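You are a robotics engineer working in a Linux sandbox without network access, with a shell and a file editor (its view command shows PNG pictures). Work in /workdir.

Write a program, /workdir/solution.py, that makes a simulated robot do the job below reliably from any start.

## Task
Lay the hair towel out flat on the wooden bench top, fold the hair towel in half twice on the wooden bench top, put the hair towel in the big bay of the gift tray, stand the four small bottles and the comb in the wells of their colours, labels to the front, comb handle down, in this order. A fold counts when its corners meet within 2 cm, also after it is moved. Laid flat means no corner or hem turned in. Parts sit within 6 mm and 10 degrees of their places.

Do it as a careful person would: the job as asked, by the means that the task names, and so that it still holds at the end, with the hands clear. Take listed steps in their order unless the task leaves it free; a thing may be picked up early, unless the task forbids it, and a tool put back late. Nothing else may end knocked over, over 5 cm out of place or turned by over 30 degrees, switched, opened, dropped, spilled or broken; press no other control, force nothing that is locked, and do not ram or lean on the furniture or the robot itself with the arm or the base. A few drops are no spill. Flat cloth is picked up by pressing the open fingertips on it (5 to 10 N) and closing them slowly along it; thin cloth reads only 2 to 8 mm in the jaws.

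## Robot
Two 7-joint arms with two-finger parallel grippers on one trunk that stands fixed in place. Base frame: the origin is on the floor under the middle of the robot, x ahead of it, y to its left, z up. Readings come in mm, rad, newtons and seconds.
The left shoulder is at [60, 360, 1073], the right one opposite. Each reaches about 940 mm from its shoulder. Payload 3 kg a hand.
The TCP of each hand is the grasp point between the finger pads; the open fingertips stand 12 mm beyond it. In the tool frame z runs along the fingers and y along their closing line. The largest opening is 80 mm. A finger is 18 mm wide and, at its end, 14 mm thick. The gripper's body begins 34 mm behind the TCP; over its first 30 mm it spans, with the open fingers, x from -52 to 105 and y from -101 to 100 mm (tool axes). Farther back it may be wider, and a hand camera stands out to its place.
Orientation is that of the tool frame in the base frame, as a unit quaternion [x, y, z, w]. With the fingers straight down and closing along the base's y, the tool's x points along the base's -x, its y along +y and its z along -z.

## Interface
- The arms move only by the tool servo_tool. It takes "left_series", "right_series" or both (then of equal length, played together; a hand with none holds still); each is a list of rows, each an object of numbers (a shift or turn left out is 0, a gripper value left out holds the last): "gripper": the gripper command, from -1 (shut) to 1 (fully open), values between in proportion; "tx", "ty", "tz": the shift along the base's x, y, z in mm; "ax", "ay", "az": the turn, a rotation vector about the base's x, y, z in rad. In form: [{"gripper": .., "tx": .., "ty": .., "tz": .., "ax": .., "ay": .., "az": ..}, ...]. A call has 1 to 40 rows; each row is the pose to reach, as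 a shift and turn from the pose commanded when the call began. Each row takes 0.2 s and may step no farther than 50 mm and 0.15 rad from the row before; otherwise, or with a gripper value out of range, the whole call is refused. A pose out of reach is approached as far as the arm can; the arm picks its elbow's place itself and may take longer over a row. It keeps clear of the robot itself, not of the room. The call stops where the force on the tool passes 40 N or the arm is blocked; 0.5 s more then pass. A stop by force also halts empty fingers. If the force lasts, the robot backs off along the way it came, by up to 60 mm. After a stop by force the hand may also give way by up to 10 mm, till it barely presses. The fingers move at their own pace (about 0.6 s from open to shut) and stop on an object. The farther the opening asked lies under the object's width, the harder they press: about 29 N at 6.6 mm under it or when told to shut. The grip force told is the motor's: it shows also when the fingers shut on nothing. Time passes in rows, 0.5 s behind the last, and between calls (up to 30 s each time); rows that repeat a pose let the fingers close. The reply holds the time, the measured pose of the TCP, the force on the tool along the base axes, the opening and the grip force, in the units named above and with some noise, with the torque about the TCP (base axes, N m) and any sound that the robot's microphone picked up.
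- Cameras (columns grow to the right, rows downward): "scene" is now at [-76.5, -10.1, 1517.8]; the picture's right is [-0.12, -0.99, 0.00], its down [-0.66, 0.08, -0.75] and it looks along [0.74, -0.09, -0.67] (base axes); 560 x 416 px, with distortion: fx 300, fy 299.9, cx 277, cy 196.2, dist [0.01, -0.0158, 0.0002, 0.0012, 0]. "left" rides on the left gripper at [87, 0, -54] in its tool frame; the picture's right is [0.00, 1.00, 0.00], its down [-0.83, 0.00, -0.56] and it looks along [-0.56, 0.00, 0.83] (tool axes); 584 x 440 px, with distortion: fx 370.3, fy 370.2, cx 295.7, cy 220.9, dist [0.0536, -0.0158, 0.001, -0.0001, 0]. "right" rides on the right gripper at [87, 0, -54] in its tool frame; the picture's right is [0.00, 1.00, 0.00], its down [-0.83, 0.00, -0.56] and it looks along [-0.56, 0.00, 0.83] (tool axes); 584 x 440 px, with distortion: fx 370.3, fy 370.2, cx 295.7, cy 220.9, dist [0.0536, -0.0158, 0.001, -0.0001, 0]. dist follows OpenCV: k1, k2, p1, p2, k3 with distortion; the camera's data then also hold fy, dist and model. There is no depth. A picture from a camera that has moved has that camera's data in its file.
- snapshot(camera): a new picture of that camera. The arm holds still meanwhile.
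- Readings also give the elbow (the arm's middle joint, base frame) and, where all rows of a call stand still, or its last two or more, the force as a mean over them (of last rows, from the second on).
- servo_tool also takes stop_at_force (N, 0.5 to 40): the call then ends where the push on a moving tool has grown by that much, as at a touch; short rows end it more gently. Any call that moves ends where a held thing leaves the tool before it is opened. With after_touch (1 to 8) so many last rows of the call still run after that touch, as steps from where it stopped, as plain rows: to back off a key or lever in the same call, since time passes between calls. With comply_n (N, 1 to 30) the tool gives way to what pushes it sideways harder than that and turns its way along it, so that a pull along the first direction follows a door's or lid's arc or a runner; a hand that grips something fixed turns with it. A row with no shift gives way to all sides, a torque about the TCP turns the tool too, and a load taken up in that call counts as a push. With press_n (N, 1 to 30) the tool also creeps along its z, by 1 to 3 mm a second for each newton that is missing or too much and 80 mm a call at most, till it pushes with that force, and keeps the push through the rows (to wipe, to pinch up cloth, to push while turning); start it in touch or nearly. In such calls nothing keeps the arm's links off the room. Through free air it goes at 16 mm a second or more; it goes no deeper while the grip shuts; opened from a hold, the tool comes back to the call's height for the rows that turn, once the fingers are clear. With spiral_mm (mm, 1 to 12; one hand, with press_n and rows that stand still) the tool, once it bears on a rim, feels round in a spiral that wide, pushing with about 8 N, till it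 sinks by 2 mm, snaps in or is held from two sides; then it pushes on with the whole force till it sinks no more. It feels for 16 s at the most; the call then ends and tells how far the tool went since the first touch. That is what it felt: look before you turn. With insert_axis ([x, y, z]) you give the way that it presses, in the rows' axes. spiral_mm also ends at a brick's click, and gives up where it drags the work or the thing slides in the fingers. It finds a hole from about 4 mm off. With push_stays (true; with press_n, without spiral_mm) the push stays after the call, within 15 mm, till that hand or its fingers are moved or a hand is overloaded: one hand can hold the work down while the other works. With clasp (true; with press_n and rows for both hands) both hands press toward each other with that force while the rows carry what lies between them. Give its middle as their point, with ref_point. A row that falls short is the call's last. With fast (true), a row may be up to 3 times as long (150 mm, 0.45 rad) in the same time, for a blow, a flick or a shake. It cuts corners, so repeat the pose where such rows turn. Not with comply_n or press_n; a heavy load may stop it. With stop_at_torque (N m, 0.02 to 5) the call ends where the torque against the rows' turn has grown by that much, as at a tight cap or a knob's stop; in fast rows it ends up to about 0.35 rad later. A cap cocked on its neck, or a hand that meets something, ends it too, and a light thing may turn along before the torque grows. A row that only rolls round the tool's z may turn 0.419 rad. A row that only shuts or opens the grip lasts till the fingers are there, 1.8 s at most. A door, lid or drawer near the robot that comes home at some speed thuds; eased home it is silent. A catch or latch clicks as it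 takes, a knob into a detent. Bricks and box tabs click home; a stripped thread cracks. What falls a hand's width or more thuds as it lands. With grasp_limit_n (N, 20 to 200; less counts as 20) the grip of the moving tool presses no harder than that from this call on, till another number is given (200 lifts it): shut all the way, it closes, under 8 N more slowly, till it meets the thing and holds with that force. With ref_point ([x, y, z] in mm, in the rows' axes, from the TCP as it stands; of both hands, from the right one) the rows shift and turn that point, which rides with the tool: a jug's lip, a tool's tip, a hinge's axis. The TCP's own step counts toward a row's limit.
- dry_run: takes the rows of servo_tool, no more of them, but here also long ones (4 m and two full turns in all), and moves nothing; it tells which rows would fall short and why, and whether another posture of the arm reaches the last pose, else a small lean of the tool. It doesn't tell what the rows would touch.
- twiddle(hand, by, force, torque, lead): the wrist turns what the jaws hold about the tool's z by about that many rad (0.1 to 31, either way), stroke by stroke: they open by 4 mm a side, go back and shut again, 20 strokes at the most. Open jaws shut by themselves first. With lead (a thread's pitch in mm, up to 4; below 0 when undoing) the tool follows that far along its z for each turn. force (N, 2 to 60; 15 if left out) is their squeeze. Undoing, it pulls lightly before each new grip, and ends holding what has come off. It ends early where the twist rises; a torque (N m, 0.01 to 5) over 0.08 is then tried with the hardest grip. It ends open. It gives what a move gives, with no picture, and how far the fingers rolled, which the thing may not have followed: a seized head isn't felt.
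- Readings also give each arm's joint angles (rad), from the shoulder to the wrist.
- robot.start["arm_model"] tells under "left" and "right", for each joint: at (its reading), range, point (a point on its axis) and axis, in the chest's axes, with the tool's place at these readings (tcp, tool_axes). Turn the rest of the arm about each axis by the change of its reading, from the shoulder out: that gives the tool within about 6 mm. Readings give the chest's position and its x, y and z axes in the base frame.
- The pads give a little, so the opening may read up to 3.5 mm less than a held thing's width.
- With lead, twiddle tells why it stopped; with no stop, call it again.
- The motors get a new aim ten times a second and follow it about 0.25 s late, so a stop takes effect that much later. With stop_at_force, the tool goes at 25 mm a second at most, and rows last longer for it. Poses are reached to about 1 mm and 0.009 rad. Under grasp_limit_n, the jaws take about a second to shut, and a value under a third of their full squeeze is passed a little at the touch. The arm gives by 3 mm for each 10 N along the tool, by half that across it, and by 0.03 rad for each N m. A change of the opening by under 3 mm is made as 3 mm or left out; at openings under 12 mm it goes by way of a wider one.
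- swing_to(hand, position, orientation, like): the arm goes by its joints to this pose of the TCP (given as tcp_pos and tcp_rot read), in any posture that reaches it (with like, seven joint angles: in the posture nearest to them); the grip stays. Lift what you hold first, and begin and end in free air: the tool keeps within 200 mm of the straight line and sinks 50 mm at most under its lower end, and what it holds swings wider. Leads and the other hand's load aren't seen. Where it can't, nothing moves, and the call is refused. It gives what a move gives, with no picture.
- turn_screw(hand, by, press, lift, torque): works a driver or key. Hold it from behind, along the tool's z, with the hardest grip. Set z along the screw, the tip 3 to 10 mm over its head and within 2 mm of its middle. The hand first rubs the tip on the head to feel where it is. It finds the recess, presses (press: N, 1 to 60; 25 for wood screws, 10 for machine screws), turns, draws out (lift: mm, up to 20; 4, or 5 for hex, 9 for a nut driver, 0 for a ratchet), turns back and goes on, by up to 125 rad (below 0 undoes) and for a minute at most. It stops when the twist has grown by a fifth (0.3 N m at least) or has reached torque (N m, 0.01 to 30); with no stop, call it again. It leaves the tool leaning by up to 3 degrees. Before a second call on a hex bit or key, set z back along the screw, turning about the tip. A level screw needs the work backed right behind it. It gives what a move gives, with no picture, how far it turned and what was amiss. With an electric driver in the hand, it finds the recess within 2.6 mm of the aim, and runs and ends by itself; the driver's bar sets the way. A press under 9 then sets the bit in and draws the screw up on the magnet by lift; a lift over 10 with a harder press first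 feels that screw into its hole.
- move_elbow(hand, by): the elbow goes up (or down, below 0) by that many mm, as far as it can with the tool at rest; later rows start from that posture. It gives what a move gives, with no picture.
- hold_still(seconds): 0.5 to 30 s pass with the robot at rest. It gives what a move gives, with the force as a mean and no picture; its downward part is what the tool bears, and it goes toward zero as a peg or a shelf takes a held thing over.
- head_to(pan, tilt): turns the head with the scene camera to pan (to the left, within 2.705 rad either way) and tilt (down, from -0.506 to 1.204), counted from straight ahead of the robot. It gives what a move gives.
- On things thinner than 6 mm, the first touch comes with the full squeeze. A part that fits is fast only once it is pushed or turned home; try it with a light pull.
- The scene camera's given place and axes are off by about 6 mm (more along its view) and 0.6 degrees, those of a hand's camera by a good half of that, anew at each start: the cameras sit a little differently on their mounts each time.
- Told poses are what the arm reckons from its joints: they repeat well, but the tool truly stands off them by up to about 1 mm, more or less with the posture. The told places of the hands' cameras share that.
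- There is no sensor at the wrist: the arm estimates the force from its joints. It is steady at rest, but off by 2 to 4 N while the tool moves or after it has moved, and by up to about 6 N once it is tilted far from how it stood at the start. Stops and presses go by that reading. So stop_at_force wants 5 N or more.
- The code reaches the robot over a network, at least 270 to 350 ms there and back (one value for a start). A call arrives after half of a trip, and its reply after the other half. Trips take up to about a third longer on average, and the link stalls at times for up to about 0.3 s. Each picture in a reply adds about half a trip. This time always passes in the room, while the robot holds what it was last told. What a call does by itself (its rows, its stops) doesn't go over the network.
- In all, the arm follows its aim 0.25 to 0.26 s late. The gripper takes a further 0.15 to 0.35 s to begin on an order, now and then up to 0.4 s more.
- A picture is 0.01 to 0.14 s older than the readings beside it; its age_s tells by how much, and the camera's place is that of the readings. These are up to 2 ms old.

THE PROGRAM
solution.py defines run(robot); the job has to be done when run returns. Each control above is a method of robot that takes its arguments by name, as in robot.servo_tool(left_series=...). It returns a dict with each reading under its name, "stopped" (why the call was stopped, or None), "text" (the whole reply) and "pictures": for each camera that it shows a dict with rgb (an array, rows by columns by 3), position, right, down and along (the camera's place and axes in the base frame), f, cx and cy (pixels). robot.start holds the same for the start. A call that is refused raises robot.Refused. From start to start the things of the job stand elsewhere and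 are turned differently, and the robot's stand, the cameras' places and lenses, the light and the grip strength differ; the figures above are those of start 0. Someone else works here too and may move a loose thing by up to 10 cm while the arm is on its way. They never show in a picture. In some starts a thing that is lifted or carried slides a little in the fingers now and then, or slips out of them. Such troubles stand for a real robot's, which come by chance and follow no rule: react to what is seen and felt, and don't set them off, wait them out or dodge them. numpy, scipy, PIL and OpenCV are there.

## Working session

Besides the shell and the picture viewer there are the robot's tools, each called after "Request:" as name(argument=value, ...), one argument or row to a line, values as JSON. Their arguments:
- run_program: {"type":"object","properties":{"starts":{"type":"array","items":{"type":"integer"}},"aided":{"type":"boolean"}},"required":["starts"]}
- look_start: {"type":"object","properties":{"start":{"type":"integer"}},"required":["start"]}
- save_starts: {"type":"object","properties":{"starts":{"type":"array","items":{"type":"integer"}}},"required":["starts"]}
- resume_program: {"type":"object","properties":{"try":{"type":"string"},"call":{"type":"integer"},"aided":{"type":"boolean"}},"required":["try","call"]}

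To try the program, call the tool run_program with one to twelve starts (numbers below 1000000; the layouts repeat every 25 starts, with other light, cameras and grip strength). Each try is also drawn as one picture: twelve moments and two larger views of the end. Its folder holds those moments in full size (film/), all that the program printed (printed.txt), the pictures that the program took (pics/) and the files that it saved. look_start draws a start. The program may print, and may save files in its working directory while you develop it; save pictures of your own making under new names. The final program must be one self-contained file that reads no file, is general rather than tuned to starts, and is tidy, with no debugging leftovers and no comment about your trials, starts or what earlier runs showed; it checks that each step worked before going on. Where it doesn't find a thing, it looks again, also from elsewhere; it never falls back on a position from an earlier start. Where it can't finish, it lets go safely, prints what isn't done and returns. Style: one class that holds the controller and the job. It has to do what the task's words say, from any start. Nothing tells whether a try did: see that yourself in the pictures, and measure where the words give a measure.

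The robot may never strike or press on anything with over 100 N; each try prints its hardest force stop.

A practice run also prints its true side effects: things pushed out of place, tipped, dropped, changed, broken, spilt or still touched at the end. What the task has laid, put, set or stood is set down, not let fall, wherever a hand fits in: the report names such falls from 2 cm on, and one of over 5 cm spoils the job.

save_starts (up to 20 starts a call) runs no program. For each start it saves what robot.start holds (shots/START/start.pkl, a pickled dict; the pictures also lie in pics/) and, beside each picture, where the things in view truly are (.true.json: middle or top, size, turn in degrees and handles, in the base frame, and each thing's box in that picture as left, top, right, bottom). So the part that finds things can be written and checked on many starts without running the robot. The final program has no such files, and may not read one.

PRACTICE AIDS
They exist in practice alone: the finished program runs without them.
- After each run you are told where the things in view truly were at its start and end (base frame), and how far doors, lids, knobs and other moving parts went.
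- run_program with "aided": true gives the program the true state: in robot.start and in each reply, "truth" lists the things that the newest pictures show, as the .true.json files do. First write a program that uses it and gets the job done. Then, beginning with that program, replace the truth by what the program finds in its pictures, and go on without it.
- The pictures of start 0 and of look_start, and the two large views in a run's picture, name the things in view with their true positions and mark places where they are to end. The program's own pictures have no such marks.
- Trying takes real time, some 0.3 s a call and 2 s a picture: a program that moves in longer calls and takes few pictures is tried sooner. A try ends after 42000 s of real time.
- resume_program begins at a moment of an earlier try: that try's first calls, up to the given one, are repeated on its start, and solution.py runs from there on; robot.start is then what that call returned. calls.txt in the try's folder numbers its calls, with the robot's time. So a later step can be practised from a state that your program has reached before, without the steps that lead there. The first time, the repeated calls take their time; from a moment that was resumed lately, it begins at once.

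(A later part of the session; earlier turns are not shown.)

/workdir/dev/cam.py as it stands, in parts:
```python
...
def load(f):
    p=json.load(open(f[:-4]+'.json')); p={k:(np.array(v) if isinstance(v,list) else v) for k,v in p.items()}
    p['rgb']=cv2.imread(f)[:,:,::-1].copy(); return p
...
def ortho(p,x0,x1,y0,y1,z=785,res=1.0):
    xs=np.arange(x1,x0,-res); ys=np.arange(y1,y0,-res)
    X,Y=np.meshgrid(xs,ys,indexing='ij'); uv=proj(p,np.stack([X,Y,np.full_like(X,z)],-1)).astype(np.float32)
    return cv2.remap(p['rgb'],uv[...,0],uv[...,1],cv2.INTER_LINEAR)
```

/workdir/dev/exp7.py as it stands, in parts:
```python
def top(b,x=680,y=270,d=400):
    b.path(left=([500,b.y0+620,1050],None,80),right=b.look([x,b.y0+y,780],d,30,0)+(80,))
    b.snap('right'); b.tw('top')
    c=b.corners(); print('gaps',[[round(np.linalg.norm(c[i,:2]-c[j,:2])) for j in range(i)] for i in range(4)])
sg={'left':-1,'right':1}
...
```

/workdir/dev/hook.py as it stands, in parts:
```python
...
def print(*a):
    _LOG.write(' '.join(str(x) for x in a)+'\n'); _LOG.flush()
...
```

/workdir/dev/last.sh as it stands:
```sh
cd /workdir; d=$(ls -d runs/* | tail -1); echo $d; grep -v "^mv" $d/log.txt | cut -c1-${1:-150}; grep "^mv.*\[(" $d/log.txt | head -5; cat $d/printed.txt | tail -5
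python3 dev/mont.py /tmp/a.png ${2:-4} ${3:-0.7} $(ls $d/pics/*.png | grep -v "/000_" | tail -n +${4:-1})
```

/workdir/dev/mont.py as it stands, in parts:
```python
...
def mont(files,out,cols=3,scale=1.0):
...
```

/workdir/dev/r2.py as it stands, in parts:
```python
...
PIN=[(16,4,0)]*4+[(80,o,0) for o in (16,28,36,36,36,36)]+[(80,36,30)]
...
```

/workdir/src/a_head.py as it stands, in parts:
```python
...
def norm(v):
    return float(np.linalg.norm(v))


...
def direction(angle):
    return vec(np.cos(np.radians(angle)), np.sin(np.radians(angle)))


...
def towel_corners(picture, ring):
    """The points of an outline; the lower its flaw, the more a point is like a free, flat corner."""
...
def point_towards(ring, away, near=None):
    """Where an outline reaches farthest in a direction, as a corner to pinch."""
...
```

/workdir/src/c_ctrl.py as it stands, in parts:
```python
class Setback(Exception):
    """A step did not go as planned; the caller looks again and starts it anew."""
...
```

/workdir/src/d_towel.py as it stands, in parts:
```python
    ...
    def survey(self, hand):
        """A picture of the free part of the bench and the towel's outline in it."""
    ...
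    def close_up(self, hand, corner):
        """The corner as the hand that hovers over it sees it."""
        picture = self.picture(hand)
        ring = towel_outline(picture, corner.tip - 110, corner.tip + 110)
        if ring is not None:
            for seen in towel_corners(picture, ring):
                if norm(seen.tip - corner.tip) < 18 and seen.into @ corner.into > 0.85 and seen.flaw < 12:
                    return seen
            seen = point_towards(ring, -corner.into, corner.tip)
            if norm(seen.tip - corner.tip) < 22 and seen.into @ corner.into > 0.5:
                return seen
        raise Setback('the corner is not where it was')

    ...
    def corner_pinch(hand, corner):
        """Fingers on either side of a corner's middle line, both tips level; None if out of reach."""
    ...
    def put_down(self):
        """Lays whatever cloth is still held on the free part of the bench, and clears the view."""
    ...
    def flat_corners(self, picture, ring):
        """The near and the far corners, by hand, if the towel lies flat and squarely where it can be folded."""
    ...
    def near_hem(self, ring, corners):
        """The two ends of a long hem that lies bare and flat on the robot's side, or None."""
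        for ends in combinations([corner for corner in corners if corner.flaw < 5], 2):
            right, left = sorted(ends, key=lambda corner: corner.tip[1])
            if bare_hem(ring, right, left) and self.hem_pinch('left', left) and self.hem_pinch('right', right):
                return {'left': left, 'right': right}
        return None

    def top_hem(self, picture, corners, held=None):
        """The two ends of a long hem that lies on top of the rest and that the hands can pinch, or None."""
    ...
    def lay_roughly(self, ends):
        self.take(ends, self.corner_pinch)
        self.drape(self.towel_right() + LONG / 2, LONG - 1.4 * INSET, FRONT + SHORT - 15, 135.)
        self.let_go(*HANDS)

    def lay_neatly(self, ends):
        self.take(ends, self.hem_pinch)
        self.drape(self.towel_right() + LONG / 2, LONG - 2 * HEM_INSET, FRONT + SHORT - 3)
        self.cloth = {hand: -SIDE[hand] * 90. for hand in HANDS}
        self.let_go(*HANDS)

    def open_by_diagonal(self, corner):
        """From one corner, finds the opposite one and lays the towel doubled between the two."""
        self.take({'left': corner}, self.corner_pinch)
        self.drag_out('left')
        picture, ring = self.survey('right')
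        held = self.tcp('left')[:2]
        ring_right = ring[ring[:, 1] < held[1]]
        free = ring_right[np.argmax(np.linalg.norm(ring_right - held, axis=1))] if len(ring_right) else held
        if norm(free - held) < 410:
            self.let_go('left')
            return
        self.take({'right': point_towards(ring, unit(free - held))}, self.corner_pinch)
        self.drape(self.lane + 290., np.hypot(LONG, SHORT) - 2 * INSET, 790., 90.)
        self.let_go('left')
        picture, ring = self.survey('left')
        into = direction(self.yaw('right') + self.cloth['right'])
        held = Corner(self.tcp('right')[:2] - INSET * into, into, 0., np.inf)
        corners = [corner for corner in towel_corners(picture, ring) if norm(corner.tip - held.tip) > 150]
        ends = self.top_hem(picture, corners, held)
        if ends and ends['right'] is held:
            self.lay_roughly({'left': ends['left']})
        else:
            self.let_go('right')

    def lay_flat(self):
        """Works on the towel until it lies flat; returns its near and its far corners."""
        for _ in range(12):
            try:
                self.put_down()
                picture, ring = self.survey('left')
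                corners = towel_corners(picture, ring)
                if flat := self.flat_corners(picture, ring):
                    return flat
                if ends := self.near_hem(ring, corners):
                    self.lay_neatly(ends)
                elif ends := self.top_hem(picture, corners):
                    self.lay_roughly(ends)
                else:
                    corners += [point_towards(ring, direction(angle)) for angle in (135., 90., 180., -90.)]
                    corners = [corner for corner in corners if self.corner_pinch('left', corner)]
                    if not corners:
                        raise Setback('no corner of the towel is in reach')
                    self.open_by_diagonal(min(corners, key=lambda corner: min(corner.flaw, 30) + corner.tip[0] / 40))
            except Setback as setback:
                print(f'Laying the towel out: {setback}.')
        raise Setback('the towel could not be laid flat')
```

```bash
cd /workdir && cat dev/hook.py dev/r1.py dev/r2.py dev/mk.sh dev/fl.sh dev/lib.py; ls dev src runs | head -150
```

```text
import time as _time, sys as _sys, copy as _copy, pickle as _pk
_LOG=open('log.txt','w')
def print(*a):
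    _LOG.write(' '.join(str(x) for x in a)+'\n'); _LOG.flush()
np.set_printoptions(precision=1,suppress=True)
def _f(x):
    if isinstance(x,Corner): return '<%d,%d %d a%d f%.1f>'%(*x.tip,heading(x.into),x.angle,x.flaw)
    if isinstance(x,dict): return '{'+' '.join('%s:%s'%(str(k)[:5],_f(v)) for k,v in x.items() if k not in('rgb',))+'}' if 'rgb' not in x else 'pic'
    if isinstance(x,np.ndarray): return str(np.round(x,1).tolist()) if x.size<7 else 'arr'
    if isinstance(x,(list,tuple)): return '['+' '.join(_f(v) for v in x)+']'
    if isinstance(x,(float,np.floating)): return '%.2f'%x
    return str(x)
class Dev(GiftPacker):
    n=0; seen={}; hist=[]
    def call(s,control,**a):
        r=GiftPacker.call(s,control,**a); s.n+=1
        for t in r.get('truth',[]): s.seen[t['name']]=t
        if r.get('stopped'): print('   #%d stopped'%s.n,r['stopped'][:110])
        for l in r['text'].split('\n'):
            if 'out of reach' in l or 'sound' in l.lower() or 'thud' in l: print('   #%d'%s.n,l[:170])
        s.hist.append((r.get('t'),r.get('left_tcp_pos'),_copy.deepcopy({k:v for k,v in s.__dict__.items() if k not in('robot','state','hist')})))
        if s.n%5==0: s.dump()
        return r
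    def dump(s): _pk.dump(s.hist,open('states.pkl','wb'))
    def restore(s):
        import glob
        st=s.robot.start
        for f in sorted(glob.glob('/workdir/runs/*/states.pkl'))[::-1]:
            for t,p,d in _pk.load(open(f,'rb')):
                if t is not None and abs(t-st['t'])<0.06 and p is not None and norm(np.subtract(p,st['left_tcp_pos']))<0.6:
                    s.__dict__.update(d); print('restored',f,s.n); return True
        return False
    def tw(s):
        t=s.seen.get('hair towel')
        if not t: return ''
        c=np.array(t['own_corners']); m=max(norm(p[:2]-q[:2]) for p in c for q in c)
        return '%s %.2f'%(c.astype(int).tolist(),t['lies_open'])+(' MAX %.1f'%m if m<80 else '')
def _wrap(name):
    f=getattr(GiftPacker,name)
    def g(s,*a,**k):
        r=None
        try:
            r=f(s,*a,**k); return r
        except Setback as e:
            r='!! '+str(e)[:60]; raise
        finally:
            print('#%d t%.0f %s %s -> %s | w %.1f %.1f |'%(s.n,s.state['t'],name,_f(a) if name not in ('pinch','turn_over','flat_corners','near_hem','fold_once','fold_twice') else '',_f(r),s.gap('left'),s.gap('right')),s.tw() if name in TW else '')
    setattr(Dev,name,g)
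TW='survey pinch drag_out drape turn_over let_go fold_once fold_twice slide_packet clamp_packet lay_packet'.split()
for _n in TW+'find_packet close_up top_hem near_hem flat_corners'.split():
    if hasattr(GiftPacker,_n): _wrap(_n)
def _which(robot):
    import pickle,glob
    for f in glob.glob('/workdir/shots/*/start.pkl'):
        d=pickle.load(open(f,'rb'))
        if d['left_tcp_pos']==list(robot.start['left_tcp_pos']): return int(f.split('/')[-2])
def run(robot):
    j=Dev(robot)
    for t in robot.start.get('truth',[]): j.seen[t['name']]=t
    if robot.start['t']<1:
        j.lane=j.seen['wooden bench top']['top'][1]+15
        print('lane',j.lane)
        j.park('left'); j.calibrate('right'); j.park('right'); j.calibrate('left')
        print(_f(j.mount),_f(j.cast))
    else: assert j.restore()
    try:
        j.fold_twice(j.fold_once(*j.lay_flat()))
    except Setback as e: print('FAILED',e)
    j.dump()
SLOW=[(g,(g-4)/2,0) for g in (16,16,24,32,40,48,56,60,60,60,60)]+[(60,28,30)]
PIN=[(16,4,0)]*4+[(80,o,0) for o in (16,28,36,36,36,36)]+[(80,36,30)]
FREE=[(16,0,0)]*4+[(16,0,8)]+[(80,0,8)]*4+[(80,20,12),(80,30,40)]
REL={2:SLOW,1:PIN}; V={}
VS=[dict(off=72,gap=56.,r=PIN),dict(off=60,gap=56.,r=PIN),dict(off=60,gap=56.,r=FREE),dict(off=60,gap=46.,r=PIN)]
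def run(robot):
    j=Dev(robot)
    for t in robot.start.get('truth',[]): j.seen[t['name']]=t
    j.lane=j.seen['wooden bench top']['top'][1]+15
    j.park('left'); j.calibrate('right'); j.park('right'); j.calibrate('left')
    for k in range(8):
        V.update(VS[k%4]); REL[1]=V['r']
        try:
            t0=j.state['t']; f=j.lay_flat(); t1=j.state['t']
            tips=j.fold_once(*f); c=np.array(j.seen['hair towel']['own_corners'])
            o=np.argsort(c[:,1]); r=o[:2][np.argsort(c[o[:2],2])]; l=o[2:][np.argsort(c[o[2:],2])]
            s1='F1 r%s l%s'%((c[r[1]]-c[r[0]])[:2].astype(int),(c[l[1]]-c[l[0]])[:2].astype(int))
            b=j.fold_twice(tips); c=np.array(j.seen['hair towel']['own_corners'])
            print('RES v%d n%d lay %.0fs'%(k%4,j.n,t1-t0),s1,'| L2,3,4',*[(c[i]-c[r[0]])[:2].astype(int) for i in (r[1],l[1],l[0])],j.tw().split()[-1],'box %.0f %.0f'%b[2:],'w %.1f'%j.lastw)
        except Setback as e: print('RES v%d FAILED'%(k%4),e)
    j.dump()
_p=Dev.pinch
def _pp(s,p):
    _p(s,p); s.lastw=s.gap('left')
Dev.pinch=_pp
cd /workdir; cat src/[a-y]_*.py dev/hook.py "$@" > solution.py; python3 -m py_compile solution.py
cd /workdir; for d in runs/$1_start*; do echo == $d; grep -E "stopped|Laying|FAIL|out of reach" $d/log.txt | grep -v "as was asked" | cut -c1-170;  awk '/flat_corners  -> \[/{f=1} f' $d/log.txt | grep -E "${2:-flat_c|OVER|turn_over|END|find_p}" | cut -c1-${3:-200}; tail -3 $d/printed.txt; done
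import glob,json,sys,pickle
sys.path.insert(0,'/workdir/dev')
for _f in sorted(glob.glob('/workdir/src/[a-y]_*.py'))[:0]: pass
exec(''.join(open(f).read() for f in sorted(glob.glob('/workdir/src/[a-y]_*.py'))))
from cam import load,ortho
from mont import mont
np.set_printoptions(precision=1,suppress=True,linewidth=200)
dev:
base0.py
base1.py
cam.py
common.py
exp1.py
exp10.py
exp2.py
exp3.py
exp4.py
exp5.py
exp6.py
exp7.py
exp8.py
exp9.py
fl.sh
hook.py
last.sh
lib.py
log.py
mk.sh
mont.py
r1.py
r2.py
t.py
vis.py

runs:
002_start1
004_start1
005_start1
006_start1
007_start1
008_start0
008_start1
008_start13
008_start3
009_start0
009_start1
009_start13
009_start3
009_start5
009_start6
010_start0
010_start1
010_start13
010_start3
010_start5
010_start6
011_start13
012_start13
013_start13
014_start13
015_start13
016_start13
017_start13
018_start13
019_start13
020_start13
021_start13
022_start13
023_start0
023_start1
023_start2
023_start6
024_start0
024_start1
024_start2
024_start6
025_start1
025_start2
025_start3
025_start4
026_start1
026_start3
026_start5
026_start8
027_start1
027_start3
027_start5
027_start9
028_start10
028_start11
028_start12
028_start3

src:
a_head.py
c_ctrl.py
d_towel.py
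e_fold.py
```

```bash
cd /workdir && cat dev/exp9.py dev/exp10.py; cat dev/cam.py dev/mont.py; ls shots/1 shots/1/pics; cat shots/1/pics/*scene.true.json | head -c 5000
```

```text
def slide(b):
    c=b.corners()[:,:2]
    P=V(c[:,0].mean()-65,c[:,1].mean()+95)
    R=rz(45)@DOWN
    b.path(right=([450,-350,1100],DOWN),left=(V(*P,900),R,70))
    b.path(left=(V(*P,815),R,70))
    b.last=b.r.servo_tool(left_series=[{'tx':0}]*5,press_n=3); b.tw('pressed %s'%b.pose('left')[0]); gaps(b); b.snap('left')
    p=b.pose('left')[0]
    b.path(left=(V(680,60,p[2]),rz(-45)@DOWN),step=15,turn=0.1); b.tw('turned'); gaps(b); b.snap('left')
    b.path(left=(V(585,60,p[2]),None),step=15); b.tw('dragged'); gaps(b); b.snap('left')
    b.path(left=(V(585,60,900),None))
def run(robot):
    b=B(robot); b.y0=-150
    b.snap('right'); gaps(b)
    slide(b)
    top(b,590,210,300)
def carry(b):
    c=b.corners()[:,:2]
    y=c[:,1].mean()+55
    R=rz(90)@DOWN; G=ry(-48)@R; d=G[:,2]
    T=V(520,y,792)-12*d
    b.path(right=[(V(470,y,900),R,80),(T+V(-50,0,40),G),(T+V(-45,0,0),G),(T,G)],step=30); joints(b); b.snap('right'); gaps(b)
    b.last=b.r.servo_tool(right_series=[{'gripper':-1}],grasp_limit_n=60); b.tw('shut'); gaps(b); b.snap('right')
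    yb=b.y0-90-12
    H=V(770,yb,1020)
    b.path(right=[(T+V(5,0,50),G),(V(570,y,950),ry(-20)@R),(V(650,y,1030),R),(H,lean('right',H,R))],step=35,hold=2); b.tw('hang'); gaps(b); b.snap('scene'); joints(b)
    E=ry(-15)@R
    b.path(right=[(V(740,yb,965),E),(V(690,yb,900),E),(V(630,yb,845),E),(V(585,yb,822),E)],step=25); b.tw('laid'); gaps(b); b.snap('right'); joints(b)
    b.path(right=(V(572,yb,828),None,40),hold=1); b.tw('open'); gaps(b); b.snap('right')
    b.path(right=(V(555,yb,900),None)); b.snap('right')
def run(robot):
    b=B(robot); b.y0=-150
    b.snap('right'); gaps(b)
    carry(b)
    top(b,667,-90,300)
import json,numpy as np,cv2,glob,os
def load(f):
    p=json.load(open(f[:-4]+'.json')); p={k:(np.array(v) if isinstance(v,list) else v) for k,v in p.items()}
    p['rgb']=cv2.imread(f)[:,:,::-1].copy(); return p
def proj(p,X):
    R=np.array([p['right'],p['down'],p['along']]); c=(np.asarray(X,float)-p['position'])@R.T
    z=np.maximum(c[...,2],1e-3); x=c[...,0]/z; y=c[...,1]/z; k1,k2,p1,p2,k3=p['dist']; r2=np.minimum(x*x+y*y,2.5); f=1+k1*r2+k2*r2*r2+k3*r2**3
    return np.stack([p['f']*(x*f+2*p1*x*y+p2*(r2+2*x*x))+p['cx'],p['fy']*(y*f+p1*(r2+2*y*y)+2*p2*x*y)+p['cy']],-1)
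def ortho(p,x0,x1,y0,y1,z=785,res=1.0):
    xs=np.arange(x1,x0,-res); ys=np.arange(y1,y0,-res)
    X,Y=np.meshgrid(xs,ys,indexing='ij'); uv=proj(p,np.stack([X,Y,np.full_like(X,z)],-1)).astype(np.float32)
    return cv2.remap(p['rgb'],uv[...,0],uv[...,1],cv2.INTER_LINEAR)
import sys,cv2,numpy as np
def mont(files,out,cols=3,scale=1.0):
    ims=[]
    for f in files:
        im=cv2.imread(f) if isinstance(f,str) else f
        if scale!=1: im=cv2.resize(im,None,fx=scale,fy=scale,interpolation=cv2.INTER_CUBIC if scale>1 else cv2.INTER_AREA)
        if isinstance(f,str): cv2.putText(im,'/'.join(f.split('/')[-3:]),(4,14),0,0.45,(0,255,255),1)
        ims.append(im)
    H=max(i.shape[0] for i in ims); W=max(i.shape[1] for i in ims)
    rows=(len(ims)+cols-1)//cols
    M=np.zeros((H*rows,W*cols,3),np.uint8)
    for k,im in enumerate(ims): M[k//cols*H:k//cols*H+im.shape[0],k%cols*W:k%cols*W+im.shape[1]]=im
    cv2.imwrite(out,M)
if __name__=='__main__':
    mont(sys.argv[4:],sys.argv[1],int(sys.argv[2]),float(sys.argv[3]))
shots/1:
pics
start.pkl

shots/1/pics:
000_left.json
000_left.png
000_left.true.json
000_right.json
000_right.png
000_right.true.json
000_scene.json
000_scene.png
000_scene.true.json
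{"time_s": 0.0, "things": [{"name": "hair towel", "centre": [718.0, 123.0, 809.0], "corners": [[622.0, 58.0, 783.0], [800.0, 85.0, 784.0], [827.0, 197.0, 802.0], [594.0, 165.0, 783.0]], "top_z": 875.0, "own_corners": [[807.0, 200.0, 783.0], [705.0, 99.0, 784.0], [594.0, 165.0, 783.0], [751.0, 54.0, 784.0]], "lies_open": 0.2, "box": [235, 189, 266, 227]}, {"name": "wooden bench top", "top": [770.0, -150.0, 780.0], "size": [1480.0, 490.0], "yaw": -90.0}, {"name": "big bay of the gift tray", "top": [667.0, -240.0, 784.0], "size": [202.0, 252.0], "yaw": -90.0}, {"name": "mini shampoo", "centre": [754.0, -407.0, 833.0], "size": [37.0, 23.0, 106.0], "yaw": 34.0, "tilt": 0, "foot_top_z": [780.0, 886.0], "box": [364, 179, 378, 203]}, {"name": "mini conditioner", "centre": [628.0, -495.0, 841.0], "size": [37.0, 23.0, 106.0], "yaw": -105.0, "tilt": 0, "foot_top_z": [788.0, 894.0], "box": [394, 197, 412, 221]}, {"name": "hair oil", "centre": [564.0, -625.0, 821.0], "size": [28.0, 28.0, 83.0], "yaw": 27.0, "tilt": 0, "foot_top_z": [780.0, 863.0], "box": [433, 216, 449, 234]}, {"name": "hair serum", "centre": [568.0, -515.0, 833.0], "size": [20.0, 20.0, 91.0], "yaw": -90.0, "tilt": 0, "foot_top_z": [788.0, 879.0], "box": [407, 212, 420, 231]}, {"name": "comb", "centre": [568.0, -459.0, 855.0], "size": [25.0, 6.0, 135.0], "yaw": -90.0, "tilt": 0, "foot_top_z": [788.0, 923.0], "box": [393, 204, 409, 227]}, {"name": "kit board", "centre": [600.0, -455.0, 795.0], "size": [170.0, 120.0, 30.0], "yaw": -90.0, "tilt": 0, "foot_top_z": [780.0, 810.0], "box": [365, 214, 419, 237]}, {"name": "gift tray", "centre": [705.0, -240.0, 798.0], "size": [210.0, 335.0, 36.0], "yaw": -90.0, "tilt": 0, "foot_top_z": [780.0, 816.0], "box": [305, 178, 370, 237]}]}
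```

View /workdir/start0/pics/000_scene.png

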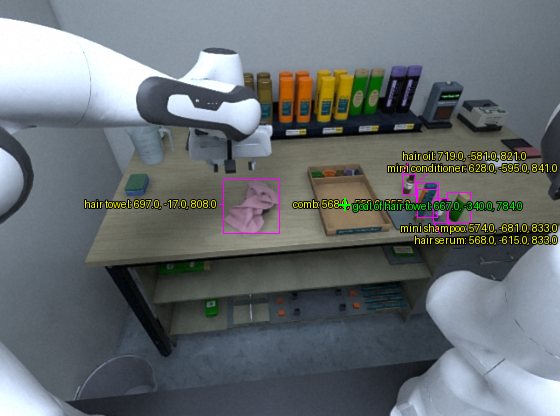

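```bash
cd /workdir && python3 - <<'E'
import re
p='src/d_towel.py'; s=open(p).read()
s=s.replace("if norm(seen.tip - corner.tip) < 22 and seen.into @ corner.into > 0.5:","if norm(seen.tip - corner.tip) < 44 and seen.into @ corner.into > 0.5:")
old=s[s.index("    def lay_flat(self):"):]
new='''    def lay_flat(self):
        """Works on the towel until it lies flat; returns its near and its far corners."""
        failed = []
        for _ in range(14):
            ends = None
            try:
                self.put_down()
                picture, ring = self.survey('left')
                if flat := self.flat_corners(picture, ring):
                    return flat
                corners = towel_corners(picture, ring) + [point_towards(ring, direction(a)) for a in (135., 90., 180., -90.)]
                corners = [corner for corner in corners if sum(norm(corner.tip - tip) < 25 for tip in failed) < 2]
                if ends := self.near_hem(ring, corners):
                    self.lay_neatly(ends)
                elif ends := self.top_hem(picture, corners):
                    self.lay_roughly(ends)
                else:
                    corners = [corner for corner in corners if self.corner_pinch('left', corner)]
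                    if not corners:
                        failed.clear()
                        raise Setback('no corner of the towel is in reach')
                    ends = {'left': min(corners, key=lambda corner: min(corner.flaw, 30) + corner.tip[0] / 40)}
                    self.open_by_diagonal(ends['left'])
                    failed.clear()
            except Setback as setback:
                print(f'Laying the towel out: {setback}.')
                failed += [corner.tip for corner in (ends or {}).values()]
        raise Setback('the towel could not be laid flat')
'''
s=s.replace(old,new)
s=s.replace("""        corners = [corner for corner in towel_corners(picture, ring) if norm(corner.tip - held.tip) > 150]""","""        corners = [corner for corner in towel_corners(picture, ring) if norm(corner.tip - held.tip) > 150]""")
open(p,'w').write(s)
p='dev/r2.py'; s=open(p).read()
s=re.sub(r"VS=\[.*\]\n","VS=[dict(off=60,gap=46.,r=PIN),dict(off=60,gap=40.,r=PIN),dict(off=66,gap=46.,r=PIN),dict(off=66,gap=40.,r=PIN)]\n",s)
s=s.replace("range(8)","range(4)")
open(p,'w').write(s)
E
sh dev/mk.sh dev/r2.py
```

```text
(no output)
```

Request:
run_program(
  starts=[13,14,15,16,17,18],
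  aided=true,
)

```text
start 13: the program ran to its end; ended at 1443 s after 500 calls; force stops 0; side effects: none; picture: runs/029_start13/film.png
truly, at the start (base frame, mm): hair towel middle [658.0, 52.0, 803.0], its own corners [[772.0, 98.0, 783.0], [638.0, 38.0, 785.0], [567.0, 146.0, 784.0], [727.0, -64.0, 784.0]], 24% lying open; wooden bench top top [770.0, -150.0, 780.0], turned -90.0 degrees; big bay of the gift tray top [667.0, -240.0, 784.0], turned -90.0 degrees; mini shampoo middle [763.0, -448.0, 833.0], turned -107.0 degrees; mini conditioner middle [628.0, -495.0, 841.0], turned -105.0 degrees; hair oil middle [604.0, -593.0, 821.0], turned -2.0 degrees; hair serum middle [568.0, -515.0, 833.0], turned -90.0 degrees; comb middle [568.0, -459.0, 855.0], turned -90.0 degrees; kit board middle [600.0, -455.0, 795.0], turned -90.0 degrees; gift tray middle [705.0, -240.0, 798.0], turned -90.0 degrees
truly, at the end (base frame, mm): hair towel middle [772.0, 44.0, 792.0], its own corners [[842.0, -58.0, 784.0], [849.0, -38.0, 800.0], [847.0, -54.0, 796.0], [838.0, -63.0, 792.0]], 27% lying open; wooden bench top top [770.0, -150.0, 780.0], turned -90.0 degrees; big bay of the gift tray top [667.0, -240.0, 784.0], turned -90.0 degrees; mini shampoo middle [763.0, -448.0, 833.0], turned -107.0 degrees; mini conditioner middle [628.0, -495.0, 841.0], turned -105.0 degrees; hair oil middle [604.0, -593.0, 821.0], turned -2.0 degrees; hair serum middle [568.0, -515.0, 833.0], turned -90.0 degrees; comb middle [568.0, -459.0, 855.0], turned -90.0 degrees; gift tray middle [705.0, -240.0, 798.0], turned -90.0 degrees; lab beaker middle [995.0, 225.0, 827.0], turned -180.0 degrees; kit board middle [600.0, -455.0, 795.0], turned -90.0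 degrees
truly, parts that move: kitchen scale tare button slides from 0 (shut) to 2 (open) mm: -0 at the start, -0 to -0 on the way, -0 at the end

start 14: the program ran to its end; ended at 1205 s after 441 calls; force stops 0; side effects: none; picture: runs/029_start14/film.png
truly, at the start (base frame, mm): hair towel middle [720.0, 21.0, 810.0], its own corners [[825.0, 66.0, 783.0], [696.0, -3.0, 784.0], [613.0, 92.0, 784.0], [845.0, -1.0, 783.0]], 19% lying open; wooden bench top top [770.0, -250.0, 780.0], turned -90.0 degrees; big bay of the gift tray top [667.0, -340.0, 784.0], turned -90.0 degrees; mini shampoo middle [583.0, -699.0, 833.0], turned 94.0 degrees; mini conditioner middle [628.0, -595.0, 841.0], turned -105.0 degrees; hair oil middle [658.0, -494.0, 829.0], turned -117.0 degrees; hair serum middle [568.0, -615.0, 833.0], turned -90.0 degrees; comb middle [568.0, -559.0, 855.0], turned -90.0 degrees
truly, at the end (base frame, mm): hair towel middle [780.0, 67.0, 791.0], its own corners [[903.0, 81.0, 783.0], [843.0, -55.0, 786.0], [839.0, -64.0, 788.0], [839.0, -38.0, 799.0]], 35% lying open; wooden bench top top [770.0, -250.0, 780.0], turned -90.0 degrees; big bay of the gift tray top [667.0, -340.0, 784.0], turned -90.0 degrees; mini shampoo middle [583.0, -699.0, 833.0], turned 94.0 degrees; mini conditioner middle [628.0, -595.0, 841.0], turned -105.0 degrees; hair oil middle [658.0, -494.0, 829.0], turned -117.0 degrees; hair serum middle [568.0, -615.0, 833.0], turned -90.0 degrees; comb middle [568.0, -559.0, 855.0], turned -90.0 degrees; lab beaker middle [995.0, 125.0, 827.0], turned -180.0 degrees; kit board middle [600.0, -555.0, 795.0], turned -90.0 degrees; gift tray middle [705.0, -340.0, 798.0], turned -90.0 degrees
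truly, parts that move: flip lid turns from 0 (shut) to 165 (open) degrees: 0 at the start, 0 to 0 on the way, 0 at the end; kitchen scale tare button slides from 0 (shut) to 2 (open) mm: -0 at the start, -0 to -0 on the way, -0 at the end

start 15: the program ran to its end; ended at 1171 s after 412 calls; force stops 0; side effects: none; picture: runs/029_start15/film.png
truly, at the start (base frame, mm): hair towel middle [699.0, 66.0, 808.0], its own corners [[813.0, 77.0, 783.0], [681.0, 40.0, 783.0], [641.0, 178.0, 783.0], [701.0, -11.0, 784.0]], 20% lying open; wooden bench top top [770.0, -150.0, 780.0], turned -90.0 degrees; big bay of the gift tray top [667.0, -240.0, 784.0], turned -90.0 degrees; mini shampoo middle [621.0, -594.0, 833.0], turned -147.0 degrees; mini conditioner middle [628.0, -495.0, 841.0], turned -105.0 degrees; hair oil middle [722.0, -413.0, 821.0], turned 44.0 degrees; hair serum middle [568.0, -515.0, 833.0], turned -90.0 degrees; comb middle [568.0, -459.0, 855.0], turned -90.0 degrees; kit board middle [600.0, -455.0, 795.0], turned -90.0 degrees; gift tray middle [705.0, -240.0, 798.0], turned -90.0 degrees
truly, at the end (base frame, mm): hair towel middle [773.0, 43.0, 793.0], its own corners [[840.0, -65.0, 796.0], [835.0, -56.0, 788.0], [843.0, -49.0, 783.0], [838.0, -59.0, 803.0]], 26% lying open; wooden bench top top [770.0, -150.0, 780.0], turned -90.0 degrees; big bay of the gift tray top [667.0, -240.0, 784.0], turned -90.0 degrees; mini shampoo middle [621.0, -594.0, 833.0], turned -147.0 degrees; mini conditioner middle [628.0, -495.0, 841.0], turned -105.0 degrees; hair oil middle [722.0, -413.0, 821.0], turned 44.0 degrees; hair serum middle [568.0, -515.0, 833.0], turned -90.0 degrees; comb middle [568.0, -459.0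, 855.0], turned -90.0 degrees; gift tray middle [705.0, -240.0, 798.0], turned -90.0 degrees; lab beaker middle [995.0, 225.0, 827.0], turned -180.0 degrees; kit board middle [600.0, -455.0, 795.0], turned -90.0 degrees
truly, parts that move: flip lid turns from 0 (shut) to 165 (open) degrees: 0 at the start, 0 to 0 on the way, 0 at the end; kitchen scale tare button slides from 0 (shut) to 2 (open) mm: -0 at the start, -0 to -0 on the way, -0 at the end

start 16: the program ran to its end; ended at 1626 s after 562 calls; force stops 1, the hardest at 40 N; side effects: none; picture: runs/029_start16/film.png
truly, at the start (base frame, mm): hair towel middle [608.0, 13.0, 807.0], its own corners [[725.0, 25.0, 783.0], [593.0, -13.0, 783.0], [544.0, 126.0, 783.0], [613.0, -69.0, 783.0]], 21% lying open; wooden bench top top [770.0, -250.0, 780.0], turned -90.0 degrees; big bay of the gift tray top [667.0, -340.0, 784.0], turned -90.0 degrees; mini shampoo middle [530.0, -692.0, 833.0], turned -96.0 degrees; mini conditioner middle [628.0, -595.0, 841.0], turned -105.0 degrees; hair oil middle [706.0, -656.0, 821.0], turned 38.0 degrees; hair serum middle [568.0, -615.0, 833.0], turned -90.0 degrees; comb middle [568.0, -559.0, 855.0], turned -90.0 degrees
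truly, at the end (base frame, mm): hair towel middle [774.0, 47.0, 792.0], its own corners [[836.0, -30.0, 813.0], [847.0, -53.0, 783.0], [842.0, -61.0, 788.0], [847.0, -57.0, 799.0]], 27% lying open; big bay of the gift tray top [667.0, -340.0, 784.0], turned -90.0 degrees; mini shampoo middle [530.0, -692.0, 833.0], turned -96.0 degrees; mini conditioner middle [628.0, -595.0, 841.0], turned -105.0 degrees; hair oil middle [706.0, -656.0, 821.0], turned 38.0 degrees; hair serum middle [568.0, -615.0, 833.0], turned -90.0 degrees; comb middle [568.0, -559.0, 855.0], turned -90.0 degrees; lab beaker middle [995.0, 125.0, 827.0], turned -180.0 degrees; kit board middle [600.0, -555.0, 795.0], turned -90.0 degrees; gift tray middle [705.0, -340.0, 798.0], turned -90.0 degrees
truly, parts that move: flip lid turns from 0 (shut) to 165 (open) degrees: 0 at the start, 0 to 0 on the way, 0 at the end; kitchen scale tare button slides from 0 (shut) to 2 (open) mm: -0 at the start, -0 to -0 on the way, -0 at the end

start 17: the program ran to its end; ended at 1146 s after 409 calls; force stops 0; side effects: none; picture: runs/029_start17/film.png
truly, at the start (base frame, mm): hair towel middle [742.0, 141.0, 809.0], its own corners [[845.0, 187.0, 783.0], [717.0, 118.0, 785.0], [635.0, 212.0, 784.0], [866.0, 125.0, 784.0]], 19% lying open; wooden bench top top [770.0, -150.0, 780.0], turned -90.0 degrees; big bay of the gift tray top [667.0, -240.0, 784.0], turned -90.0 degrees; mini shampoo middle [731.0, -458.0, 833.0], turned -55.0 degrees; mini conditioner middle [628.0, -495.0, 841.0], turned -105.0 degrees; hair oil middle [652.0, -669.0, 821.0], turned 50.0 degrees; hair serum middle [568.0, -515.0, 833.0], turned -90.0 degrees; comb middle [568.0, -459.0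, 855.0], turned -90.0 degrees; kit board middle [600.0, -455.0, 795.0], turned -90.0 degrees; gift tray middle [705.0, -240.0, 798.0], turned -90.0 degrees
truly, at the end (base frame, mm): hair towel middle [772.0, 56.0, 792.0], its own corners [[840.0, -23.0, 803.0], [846.0, -49.0, 786.0], [840.0, -57.0, 788.0], [849.0, -36.0, 798.0]], 28% lying open; wooden bench top top [770.0, -150.0, 780.0], turned -90.0 degrees; big bay of the gift tray top [667.0, -240.0, 784.0], turned -90.0 degrees; mini shampoo middle [731.0, -458.0, 833.0], turned -55.0 degrees; mini conditioner middle [628.0, -495.0, 841.0], turned -105.0 degrees; hair oil middle [652.0, -669.0, 821.0], turned 50.0 degrees; hair serum middle [568.0, -515.0, 833.0], turned -90.0 degrees; comb middle [568.0, -459.0, 855.0], turned -90.0 degrees; gift tray middle [705.0, -240.0, 798.0], turned -90.0 degrees; lab beaker middle [995.0, 225.0, 827.0], turned -180.0 degrees; kit board middle [600.0, -455.0, 795.0], turned -90.0 degrees
truly, parts that move: flip lid turns from 0 (shut) to 165 (open) degrees: 0 at the start, 0 to 0 on the way, 0 at the end; kitchen scale tare button slides from 0 (shut) to 2 (open) mm: -0 at the start, -0 to -0 on the way, -0 at the end

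start 18: the program ran to its end; ended at 1371 s after 494 calls; force stops 0; side effects: none; picture: runs/029_start18/film.png
truly, at the start (base frame, mm): hair towel middle [622.0, 26.0, 808.0], its own corners [[739.0, 37.0, 783.0], [599.0, 4.0, 783.0], [558.0, 138.0, 783.0], [627.0, -63.0, 783.0]], 22% lying open; wooden bench top top [770.0, -200.0, 780.0], turned -90.0 degrees; big bay of the gift tray top [667.0, -290.0, 784.0], turned -90.0 degrees; mini shampoo middle [606.0, -461.0, 841.0], turned 112.0 degrees; mini conditioner middle [628.0, -545.0, 841.0], turned -105.0 degrees; hair oil middle [735.0, -446.0, 821.0], turned -96.0 degrees; hair serum middle [568.0, -565.0, 833.0], turned -90.0 degrees; comb middle [568.0, -509.0, 855.0], turned -90.0 degrees
truly, at the end (base frame, mm): hair towel middle [772.0, 45.0, 792.0], its own corners [[843.0, -42.0, 801.0], [843.0, -56.0, 783.0], [838.0, -63.0, 788.0], [845.0, -52.0, 796.0]], 27% lying open; wooden bench top top [770.0, -200.0, 780.0], turned -90.0 degrees; big bay of the gift tray top [667.0, -290.0, 784.0], turned -90.0 degrees; mini shampoo middle [606.0, -461.0, 841.0], turned 112.0 degrees; mini conditioner middle [628.0, -545.0, 841.0], turned -105.0 degrees; hair oil middle [735.0, -446.0, 821.0], turned -96.0 degrees; hair serum middle [568.0, -565.0, 833.0], turned -90.0 degrees; comb middle [568.0, -509.0, 855.0], turned -90.0 degrees; lab beaker middle [995.0, 175.0, 827.0], turned -180.0 degrees; gift tray middle [705.0, -290.0, 798.0], turned -90.0 degrees; kit board middle [600.0, -505.0, 795.0], turned -90.0 degrees
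truly, parts that move: flip lid turns from 0 (shut) to 165 (open) degrees: 0 at the start, 0 to 0 on the way, 0 at the end; kitchen scale tare button slides from 0 (shut) to 2 (open) mm: -0 at the start, -0 to -0 on the way, -0 at the end
```

```bash
cd /workdir; grep -h RES runs/029_start*/log.txt | sort | cut -c1-170; grep -hE "Laying|stopped" runs/029_start*/log.txt | sed 's/#[0-9]*//' | cut -c1-110| sort | uniq -c | sort -rn | head -20
```

```text
RES v0 n109 lay 254s F1 r[-9 -6] l[ -2 -13] | L2,3,4 [-9 -6] [1 3] [-1  4] 13.5 box 206 161 w 7.6
RES v0 n77 lay 134s F1 r[-4 -8] l[  1 -12] | L2,3,4 [-4 -8] [  2 -11] [-1 -5] 11.2 box 214 157 w 6.6
RES v0 n77 lay 138s F1 r[-2 -7] l[  0 -15] | L2,3,4 [-2 -6] [ 3 -9] [-2  4] 13.9 box 212 158 w 4.6
RES v0 n77 lay 139s F1 r[-4 -6] l[  2 -13] | L2,3,4 [-4 -6] [  1 -13] [-5 -4] 13.0 box 215 158 w 6.3
RES v0 n77 lay 142s F1 r[-5 -8] l[  0 -13] | L2,3,4 [-6 -8] [-2 -8] [-9 -1] 10.0 box 207 162 w 6.4
RES v0 n90 lay 185s F1 r[-3 -8] l[ -1 -12] | L2,3,4 [-4 -8] [-1 -1] [ 9 16] 27.3 box 211 163 w 6.7
RES v1 n167 lay 200s F1 r[-8 -9] l[  0 -11] | L2,3,4 [-6 -9] [-1 -5] [-2 11] 20.4 box 210 158 w 4.4
RES v1 n186 lay 160s F1 r[-6 -8] l[  2 -11] | L2,3,4 [-6 -7] [-5 -7] [-15  15] 24.2 box 210 159 w 5.9
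RES v1 n217 lay 344s F1 r[-4 -7] l[ -2 -11] | L2,3,4 [-1 -7] [ -1 -10] [-4 -4] 10.0 box 212 159 w 6.5
RES v1 n218 lay 313s F1 r[-8 -8] l[-1 -6] | L2,3,4 [-5 -7] [2 5] [ 3 18] 26.2 box 214 163 w 6.0
RES v1 n221 lay 364s F1 r[-4 -8] l[  4 -12] | L2,3,4 [-5 -6] [ 1 -8] [-4  2] 11.2 box 211 156 w 6.2
RES v1 n258 lay 486s F1 r[-3 -7] l[  0 -13] | L2,3,4 [-2 -7] [5 5] [ 4 12] 19.9 box 210 163 w 6.1
RES v2 n278 lay 271s F1 r[-4 -8] l[  3 -13] | L2,3,4 [-4 -8] [ -3 -10] [-6 -1] 10.4 box 212 159 w 7.2
RES v2 n310 lay 316s F1 r[-8 -9] l[ -2 -12] | L2,3,4 [-9 -8] [ -4 -12] [-6 -1] 12.6 box 212 157 w 7.6
RES v2 n319 lay 212s F1 r[-3 -6] l[ -1 -11] | L2,3,4 [-3 -5] [1 6] [ 9 23] 30.5 box 212 162 w 8.6
RES v2 n337 lay 284s F1 r[-1 -7] l[  2 -14] | L2,3,4 [-1 -7] [  0 -13] [-6 -5] 13.0 box 213 160 w 6.8
RES v2 n368 lay 406s F1 r[-6 -9] l[  0 -15] | L2,3,4 [-7 -9] [-3 -7] [-9  7] 16.1 box 211 157 w 6.2
RES v2 n375 lay 282s F1 r[-4 -7] l[  1 -13] | L2,3,4 [-1 -7] [  4 -10] [-1 -7] 10.8 box 211 160 w 6.7
RES v3 n409 lay 335s F1 r[-6 -8] l[  2 -13] | L2,3,4 [-6 -8] [ 3 13] [-6 26] 34.0 box 219 161 w 4.0
RES v3 n412 lay 236s F1 r[-7 -8] l[-2 -8] | L2,3,4 [-8 -7] [ -3 -16] [ -5 -10] 16.3 box 210 160 w 7.1
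RES v3 n441 lay 294s F1 r[-4 -9] l[  1 -13] | L2,3,4 [-4 -9] [-4 17] [ 60 136] 0.35 box 267 197 w 2.3
RES v3 n494 lay 404s F1 r[-4 -7] l[  3 -13] | L2,3,4 [-5 -7] [2 4] [ 0 14] 21.6 box 210 164 w 5.8
RES v3 n500 lay 331s F1 r[-5 -5] l[  0 -11] | L2,3,4 [-4 -5] [5 4] [ 7 20] 27.3 box 212 161 w 5.9
RES v3 n562 lay 521s F1 r[-4 -8] l[  1 -14] | L2,3,4 [-5 -8] [ 0 -4] [-11  23] 31.6 box 214 159 w 4.9
     10     stopped stopped in row 4 (left hand): the force on the tool changed by as much as was asked; the commanded
      5     stopped stopped in row 4 (right hand): the force on the tool changed by as much as was asked; the commande
      5     stopped stopped in row 3 (right hand): the force on the tool changed by as much as was asked; the commande
      5     stopped stopped in row 3 (left hand): the force on the tool changed by as much as was asked; the commanded
      4     stopped stopped in row 5 (right hand): the force on the tool changed by as much as was asked; the commande
      3 Laying the towel out: the corner is not where it was.
      3     stopped stopped in row 5 (left hand): the force on the tool changed by as much as was asked; the commanded
      2 Laying the towel out: the left hand has no hold on the cloth.
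      2 Laying the towel out: stopped in row 2 (left hand): the held thing left the tool; the commanded pose is now th
      2     stopped stopped in row 6 (right hand): the force on the tool changed by as much as was asked; the commande
      2     stopped stopped in row 6 (left hand): the force on the tool changed by as much as was asked; the commanded
      2     stopped stopped in row 2 (left hand): the held thing left the tool; the commanded pose is now the measured
      2     stopped stopped in row 10 (left hand): the held thing left the tool; the commanded pose is now the measure
      1  t1253 pinch  -> !! stopped in row 2 (left hand): the held thing left the tool;  | w 0.9 79.6 | [[658, 253, 78
      1  t120 pinch  -> !! stopped in row 2 (left hand): the held thing left the tool;  | w 0.0 6.5 | [[772, -89, 839]
      1     stopped stopped in row 9 (left hand): the held thing left the tool; the commanded pose is now the measured
      1     stopped stopped in row 9 (left hand): the force on the tool passed its limit at 40 N (the readings are fro
      1     stopped stopped in row 7 (right hand): the force on the tool changed by as much as was asked; the commande
      1     stopped stopped in row 2 (right hand): the force on the tool changed by as much as was asked; the commande
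      1     stopped stopped in row 2 (left hand): the force on the tool changed by as much as was asked; the commanded
```

```bash
cd /workdir && ls runs/029_start13/pics | head -5; ls runs/029_start13/pics | wc -l; grep -E "find_packet|RES" runs/029_start13/log.txt | cut -c1-150; tail -3 runs/029_start13/calls.txt | cut -c1-200; grep -E "fold_twice" runs/029_start*/log.txt | sed 's/.*| \[\[/[[/' | cut -c1-120; ls -la --time-style=full-iso runs/029_start13/ runs/029_start16 | cut -c30-
```

```text
000_left.json
000_left.png
000_right.json
000_right.png
000_scene.json
244
#90 t248 find_packet [left [765.3, 35.3] [-0.0, 1.0]] -> [[771.1, 47.8] [0.0, 1.0] 211.33 162.64] | w 79.9 80.0 | 
RES v0 n90 lay 185s F1 r[-3 -8] l[ -1 -12] | L2,3,4 [-4 -8] [-1 -1] [ 9 16] 27.3 box 211 163 w 6.7
#218 t610 find_packet [left [766.0, 36.1] [-0.0, 1.0]] -> [[767.9, 42.8] [-0.0, 1.0] 214.15 162.68] | w 80.0 80.0 | 
RES v1 n218 lay 313s F1 r[-8 -8] l[-1 -6] | L2,3,4 [-5 -7] [2 5] [ 3 18] 26.2 box 214 163 w 6.0
#368 t1065 find_packet [left [769.4, 35.9] [-0.0, 1.0]] -> [[769.0, 45.8] [-0.0, 1.0] 210.95 157.21] | w 79.8 79.6 | 
RES v2 n368 lay 406s F1 r[-6 -9] l[  0 -15] | L2,3,4 [-7 -9] [-3 -7] [-9  7] 16.1 box 211 157 w 6.2
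#500 t1442 find_packet [left [767.2, 37.3] [-0.0, 1.0]] -> [[769.9, 45.1] [-0.0, 1.0] 211.93 160.83] | w 79.6 79.8 | 
RES v3 n500 lay 331s F1 r[-5 -5] l[  0 -11] | L2,3,4 [-4 -5] [5 4] [ 7 20] 27.3 box 212 161 w 5.9
498 1440.3 s servo_tool
499 1442.2 s servo_tool
500 1442.5 s snapshot
[[841, -54, 798], [838, -61, 787], [842, -53, 783], [851, -37, 798]] 0.27 MAX 27.3
[[843, -59, 783], [846, -41, 800], [845, -54, 796], [838, -66, 793]] 0.27 MAX 26.2
[[840, -59, 788], [844, -57, 795], [838, -43, 804], [847, -50, 784]] 0.26 MAX 16.1
[[842, -58, 784], [849, -38, 800], [847, -54, 796], [838, -63, 792]] 0.27 MAX 27.3
[[839, -57, 789], [845, -60, 798], [842, -54, 803], [843, -49, 784]] 0.27 MAX 11.2
[[840, -55, 788], [846, -57, 797], [841, -47, 807], [845, -49, 786]] 0.26 MAX 11.2
[[840, -50, 800], [836, -61, 789], [839, -56, 785], [848, -33, 799]] 0.27 MAX 30.5
[[903, 81, 783], [843, -55, 786], [839, -64, 788], [839, -38, 799]] 0.35
[[845, -52, 795], [835, -61, 789], [844, -55, 783], [843, -51, 805]] 0.25 MAX 13.5
[[823, -42, 812], [838, -57, 783], [832, -64, 788], [833, -64, 801]] 0.26 MAX 24.2
[[837, -58, 788], [842, -62, 794], [840, -51, 802], [846, -50, 784]] 0.26 MAX 12.6
[[840, -65, 796], [835, -56, 788], [843, -49, 783], [838, -59, 803]] 0.26 MAX 16.3
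[[837, -54, 787], [842, -57, 799], [837, -44, 805], [839, -48, 783]] 0.27 MAX 13.9
[[852, -52, 798], [845, -64, 787], [847, -57, 783], [851, -45, 803]] 0.27 MAX 19.9
[[856, -56, 783], [855, -63, 801], [860, -66, 794], [855, -63, 789]] 0.26 MAX 10.8
[[836, -30, 813], [847, -53, 783], [842, -61, 788], [847, -57, 799]] 0.27 MAX 31.6
[[839, -61, 788], [843, -61, 796], [836, -54, 808], [845, -53, 784]] 0.26 MAX 10.0
[[844, -50, 784], [842, -39, 803], [843, -55, 795], [838, -59, 791]] 0.26 MAX 20.4
[[837, -49, 806], [843, -48, 783], [839, -56, 788], [840, -58, 798]] 0.26 MAX 10.4
[[840, -23, 803], [846, -49, 786], [840, -57, 788], [849, -36, 798]] 0.28 MAX 34.0
[[840, -57, 788], [845, -64, 798], [839, -55, 803], [844, -51, 784]] 0.26 MAX 13.0
[[859, -47, 784], [855, -51, 805], [858, -57, 797], [858, -54, 790]] 0.27 MAX 10.0
[[839, -52, 806], [845, -47, 783], [844, -54, 787], [845, -60, 795]] 0.26 MAX 13.0
[[843, -42, 801], [843, -56, 783], [838, -63, 788], [845, -52, 796]] 0.27 MAX 21.6


4096 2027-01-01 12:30:02.042826399 +0000 .
4096 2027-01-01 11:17:54.834668243 +0000 ..
1277 1970-01-01 00:00:00.000000000 +0000 calls.txt
4096 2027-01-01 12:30:02.002826397 +0000 film
3610 1970-01-01 00:00:00.000000000 +0000 film.png
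8930 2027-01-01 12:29:20.894824895 +0000 log.txt
2288 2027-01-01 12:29:20.853190457 +0000 pics
   0 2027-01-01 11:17:52.410634048 +0000 printed.txt
2587 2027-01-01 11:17:52.127242575 +0000 solution.py
2897 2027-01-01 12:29:20.898824895 +0000 states.pkl



4096 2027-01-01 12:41:23.042851289 +0000 .
4096 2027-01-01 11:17:54.834668243 +0000 ..
2727 1970-01-01 00:00:00.000000000 +0000 calls.txt
4096 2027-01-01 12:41:22.990851287 +0000 film
0059 1970-01-01 00:00:00.000000000 +0000 film.png
4019 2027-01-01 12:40:43.374849839 +0000 log.txt
2288 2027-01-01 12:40:43.352068277 +0000 pics
   0 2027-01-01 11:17:55.138668254 +0000 printed.txt
2587 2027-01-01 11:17:54.842986353 +0000 solution.py
0941 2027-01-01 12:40:43.383484855 +0000 states.pkl
```

```bash
cd /workdir && ls runs/029_start13/pics | grep png | tr '\n' ' ' | cut -c1-700; cat > dev/t.py <<'E'
import re
exec(open('dev/lib.py').read())
ims=[]
for d in sorted(glob.glob('runs/029_start*')):
    calls=[l.split() for l in open(d+'/calls.txt')]
    snaps=[int(c[0]) for c in calls if c and c[-1]=='snapshot']
    pics=sorted(f for f in glob.glob(d+'/pics/*.png') if '/000_' not in f)
    for l in open(d+'/log.txt'):
        m=re.match(r'RES (v\d) n(\d+).* ([\d.]+) box',l)
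        if m:
            f=pics[snaps.index(int(m[2]))]; p=load(f)
            im=ortho(p,670,880,-90,170,795,0.8)[:,:,::-1].copy()
            cv2.putText(im,'%s %s'%(m[1],m[3]),(4,14),0,0.5,(0,0,255),1); ims.append((float(m[3]),im))
ims.sort(key=lambda x:x[0])
mont([i[1] for i in ims],'/tmp/m.png',6,1.0)
E
python3 dev/t.py
```

```text
000_left.png 000_right.png 000_scene.png 004_right.png 008_left.png 010_left.png 013_left.png 023_right.png 029_left.png 032_left.png 042_right.png 045_right.png 059_left.png 061_left.png 076_left.png 078_left.png 079_right.png 092_left.png 094_left.png 095_right.png 097_left.png 098_right.png 107_left.png 108_right.png 117_left.png 120_left.png 122_left.png 130_right.png 135_left.png 137_left.png 145_right.png 150_left.png 152_left.png 160_right.png 165_left.png 167_left.png 175_right.png 179_left.png 181_left.png 189_right.png 191_right.png 203_left.png 207_left.png 209_left.png 210_right.png 223_left.png 225_left.png 226_right.png 237_left.png 239_left.png 240_right.png 242_left.png 243_r
```

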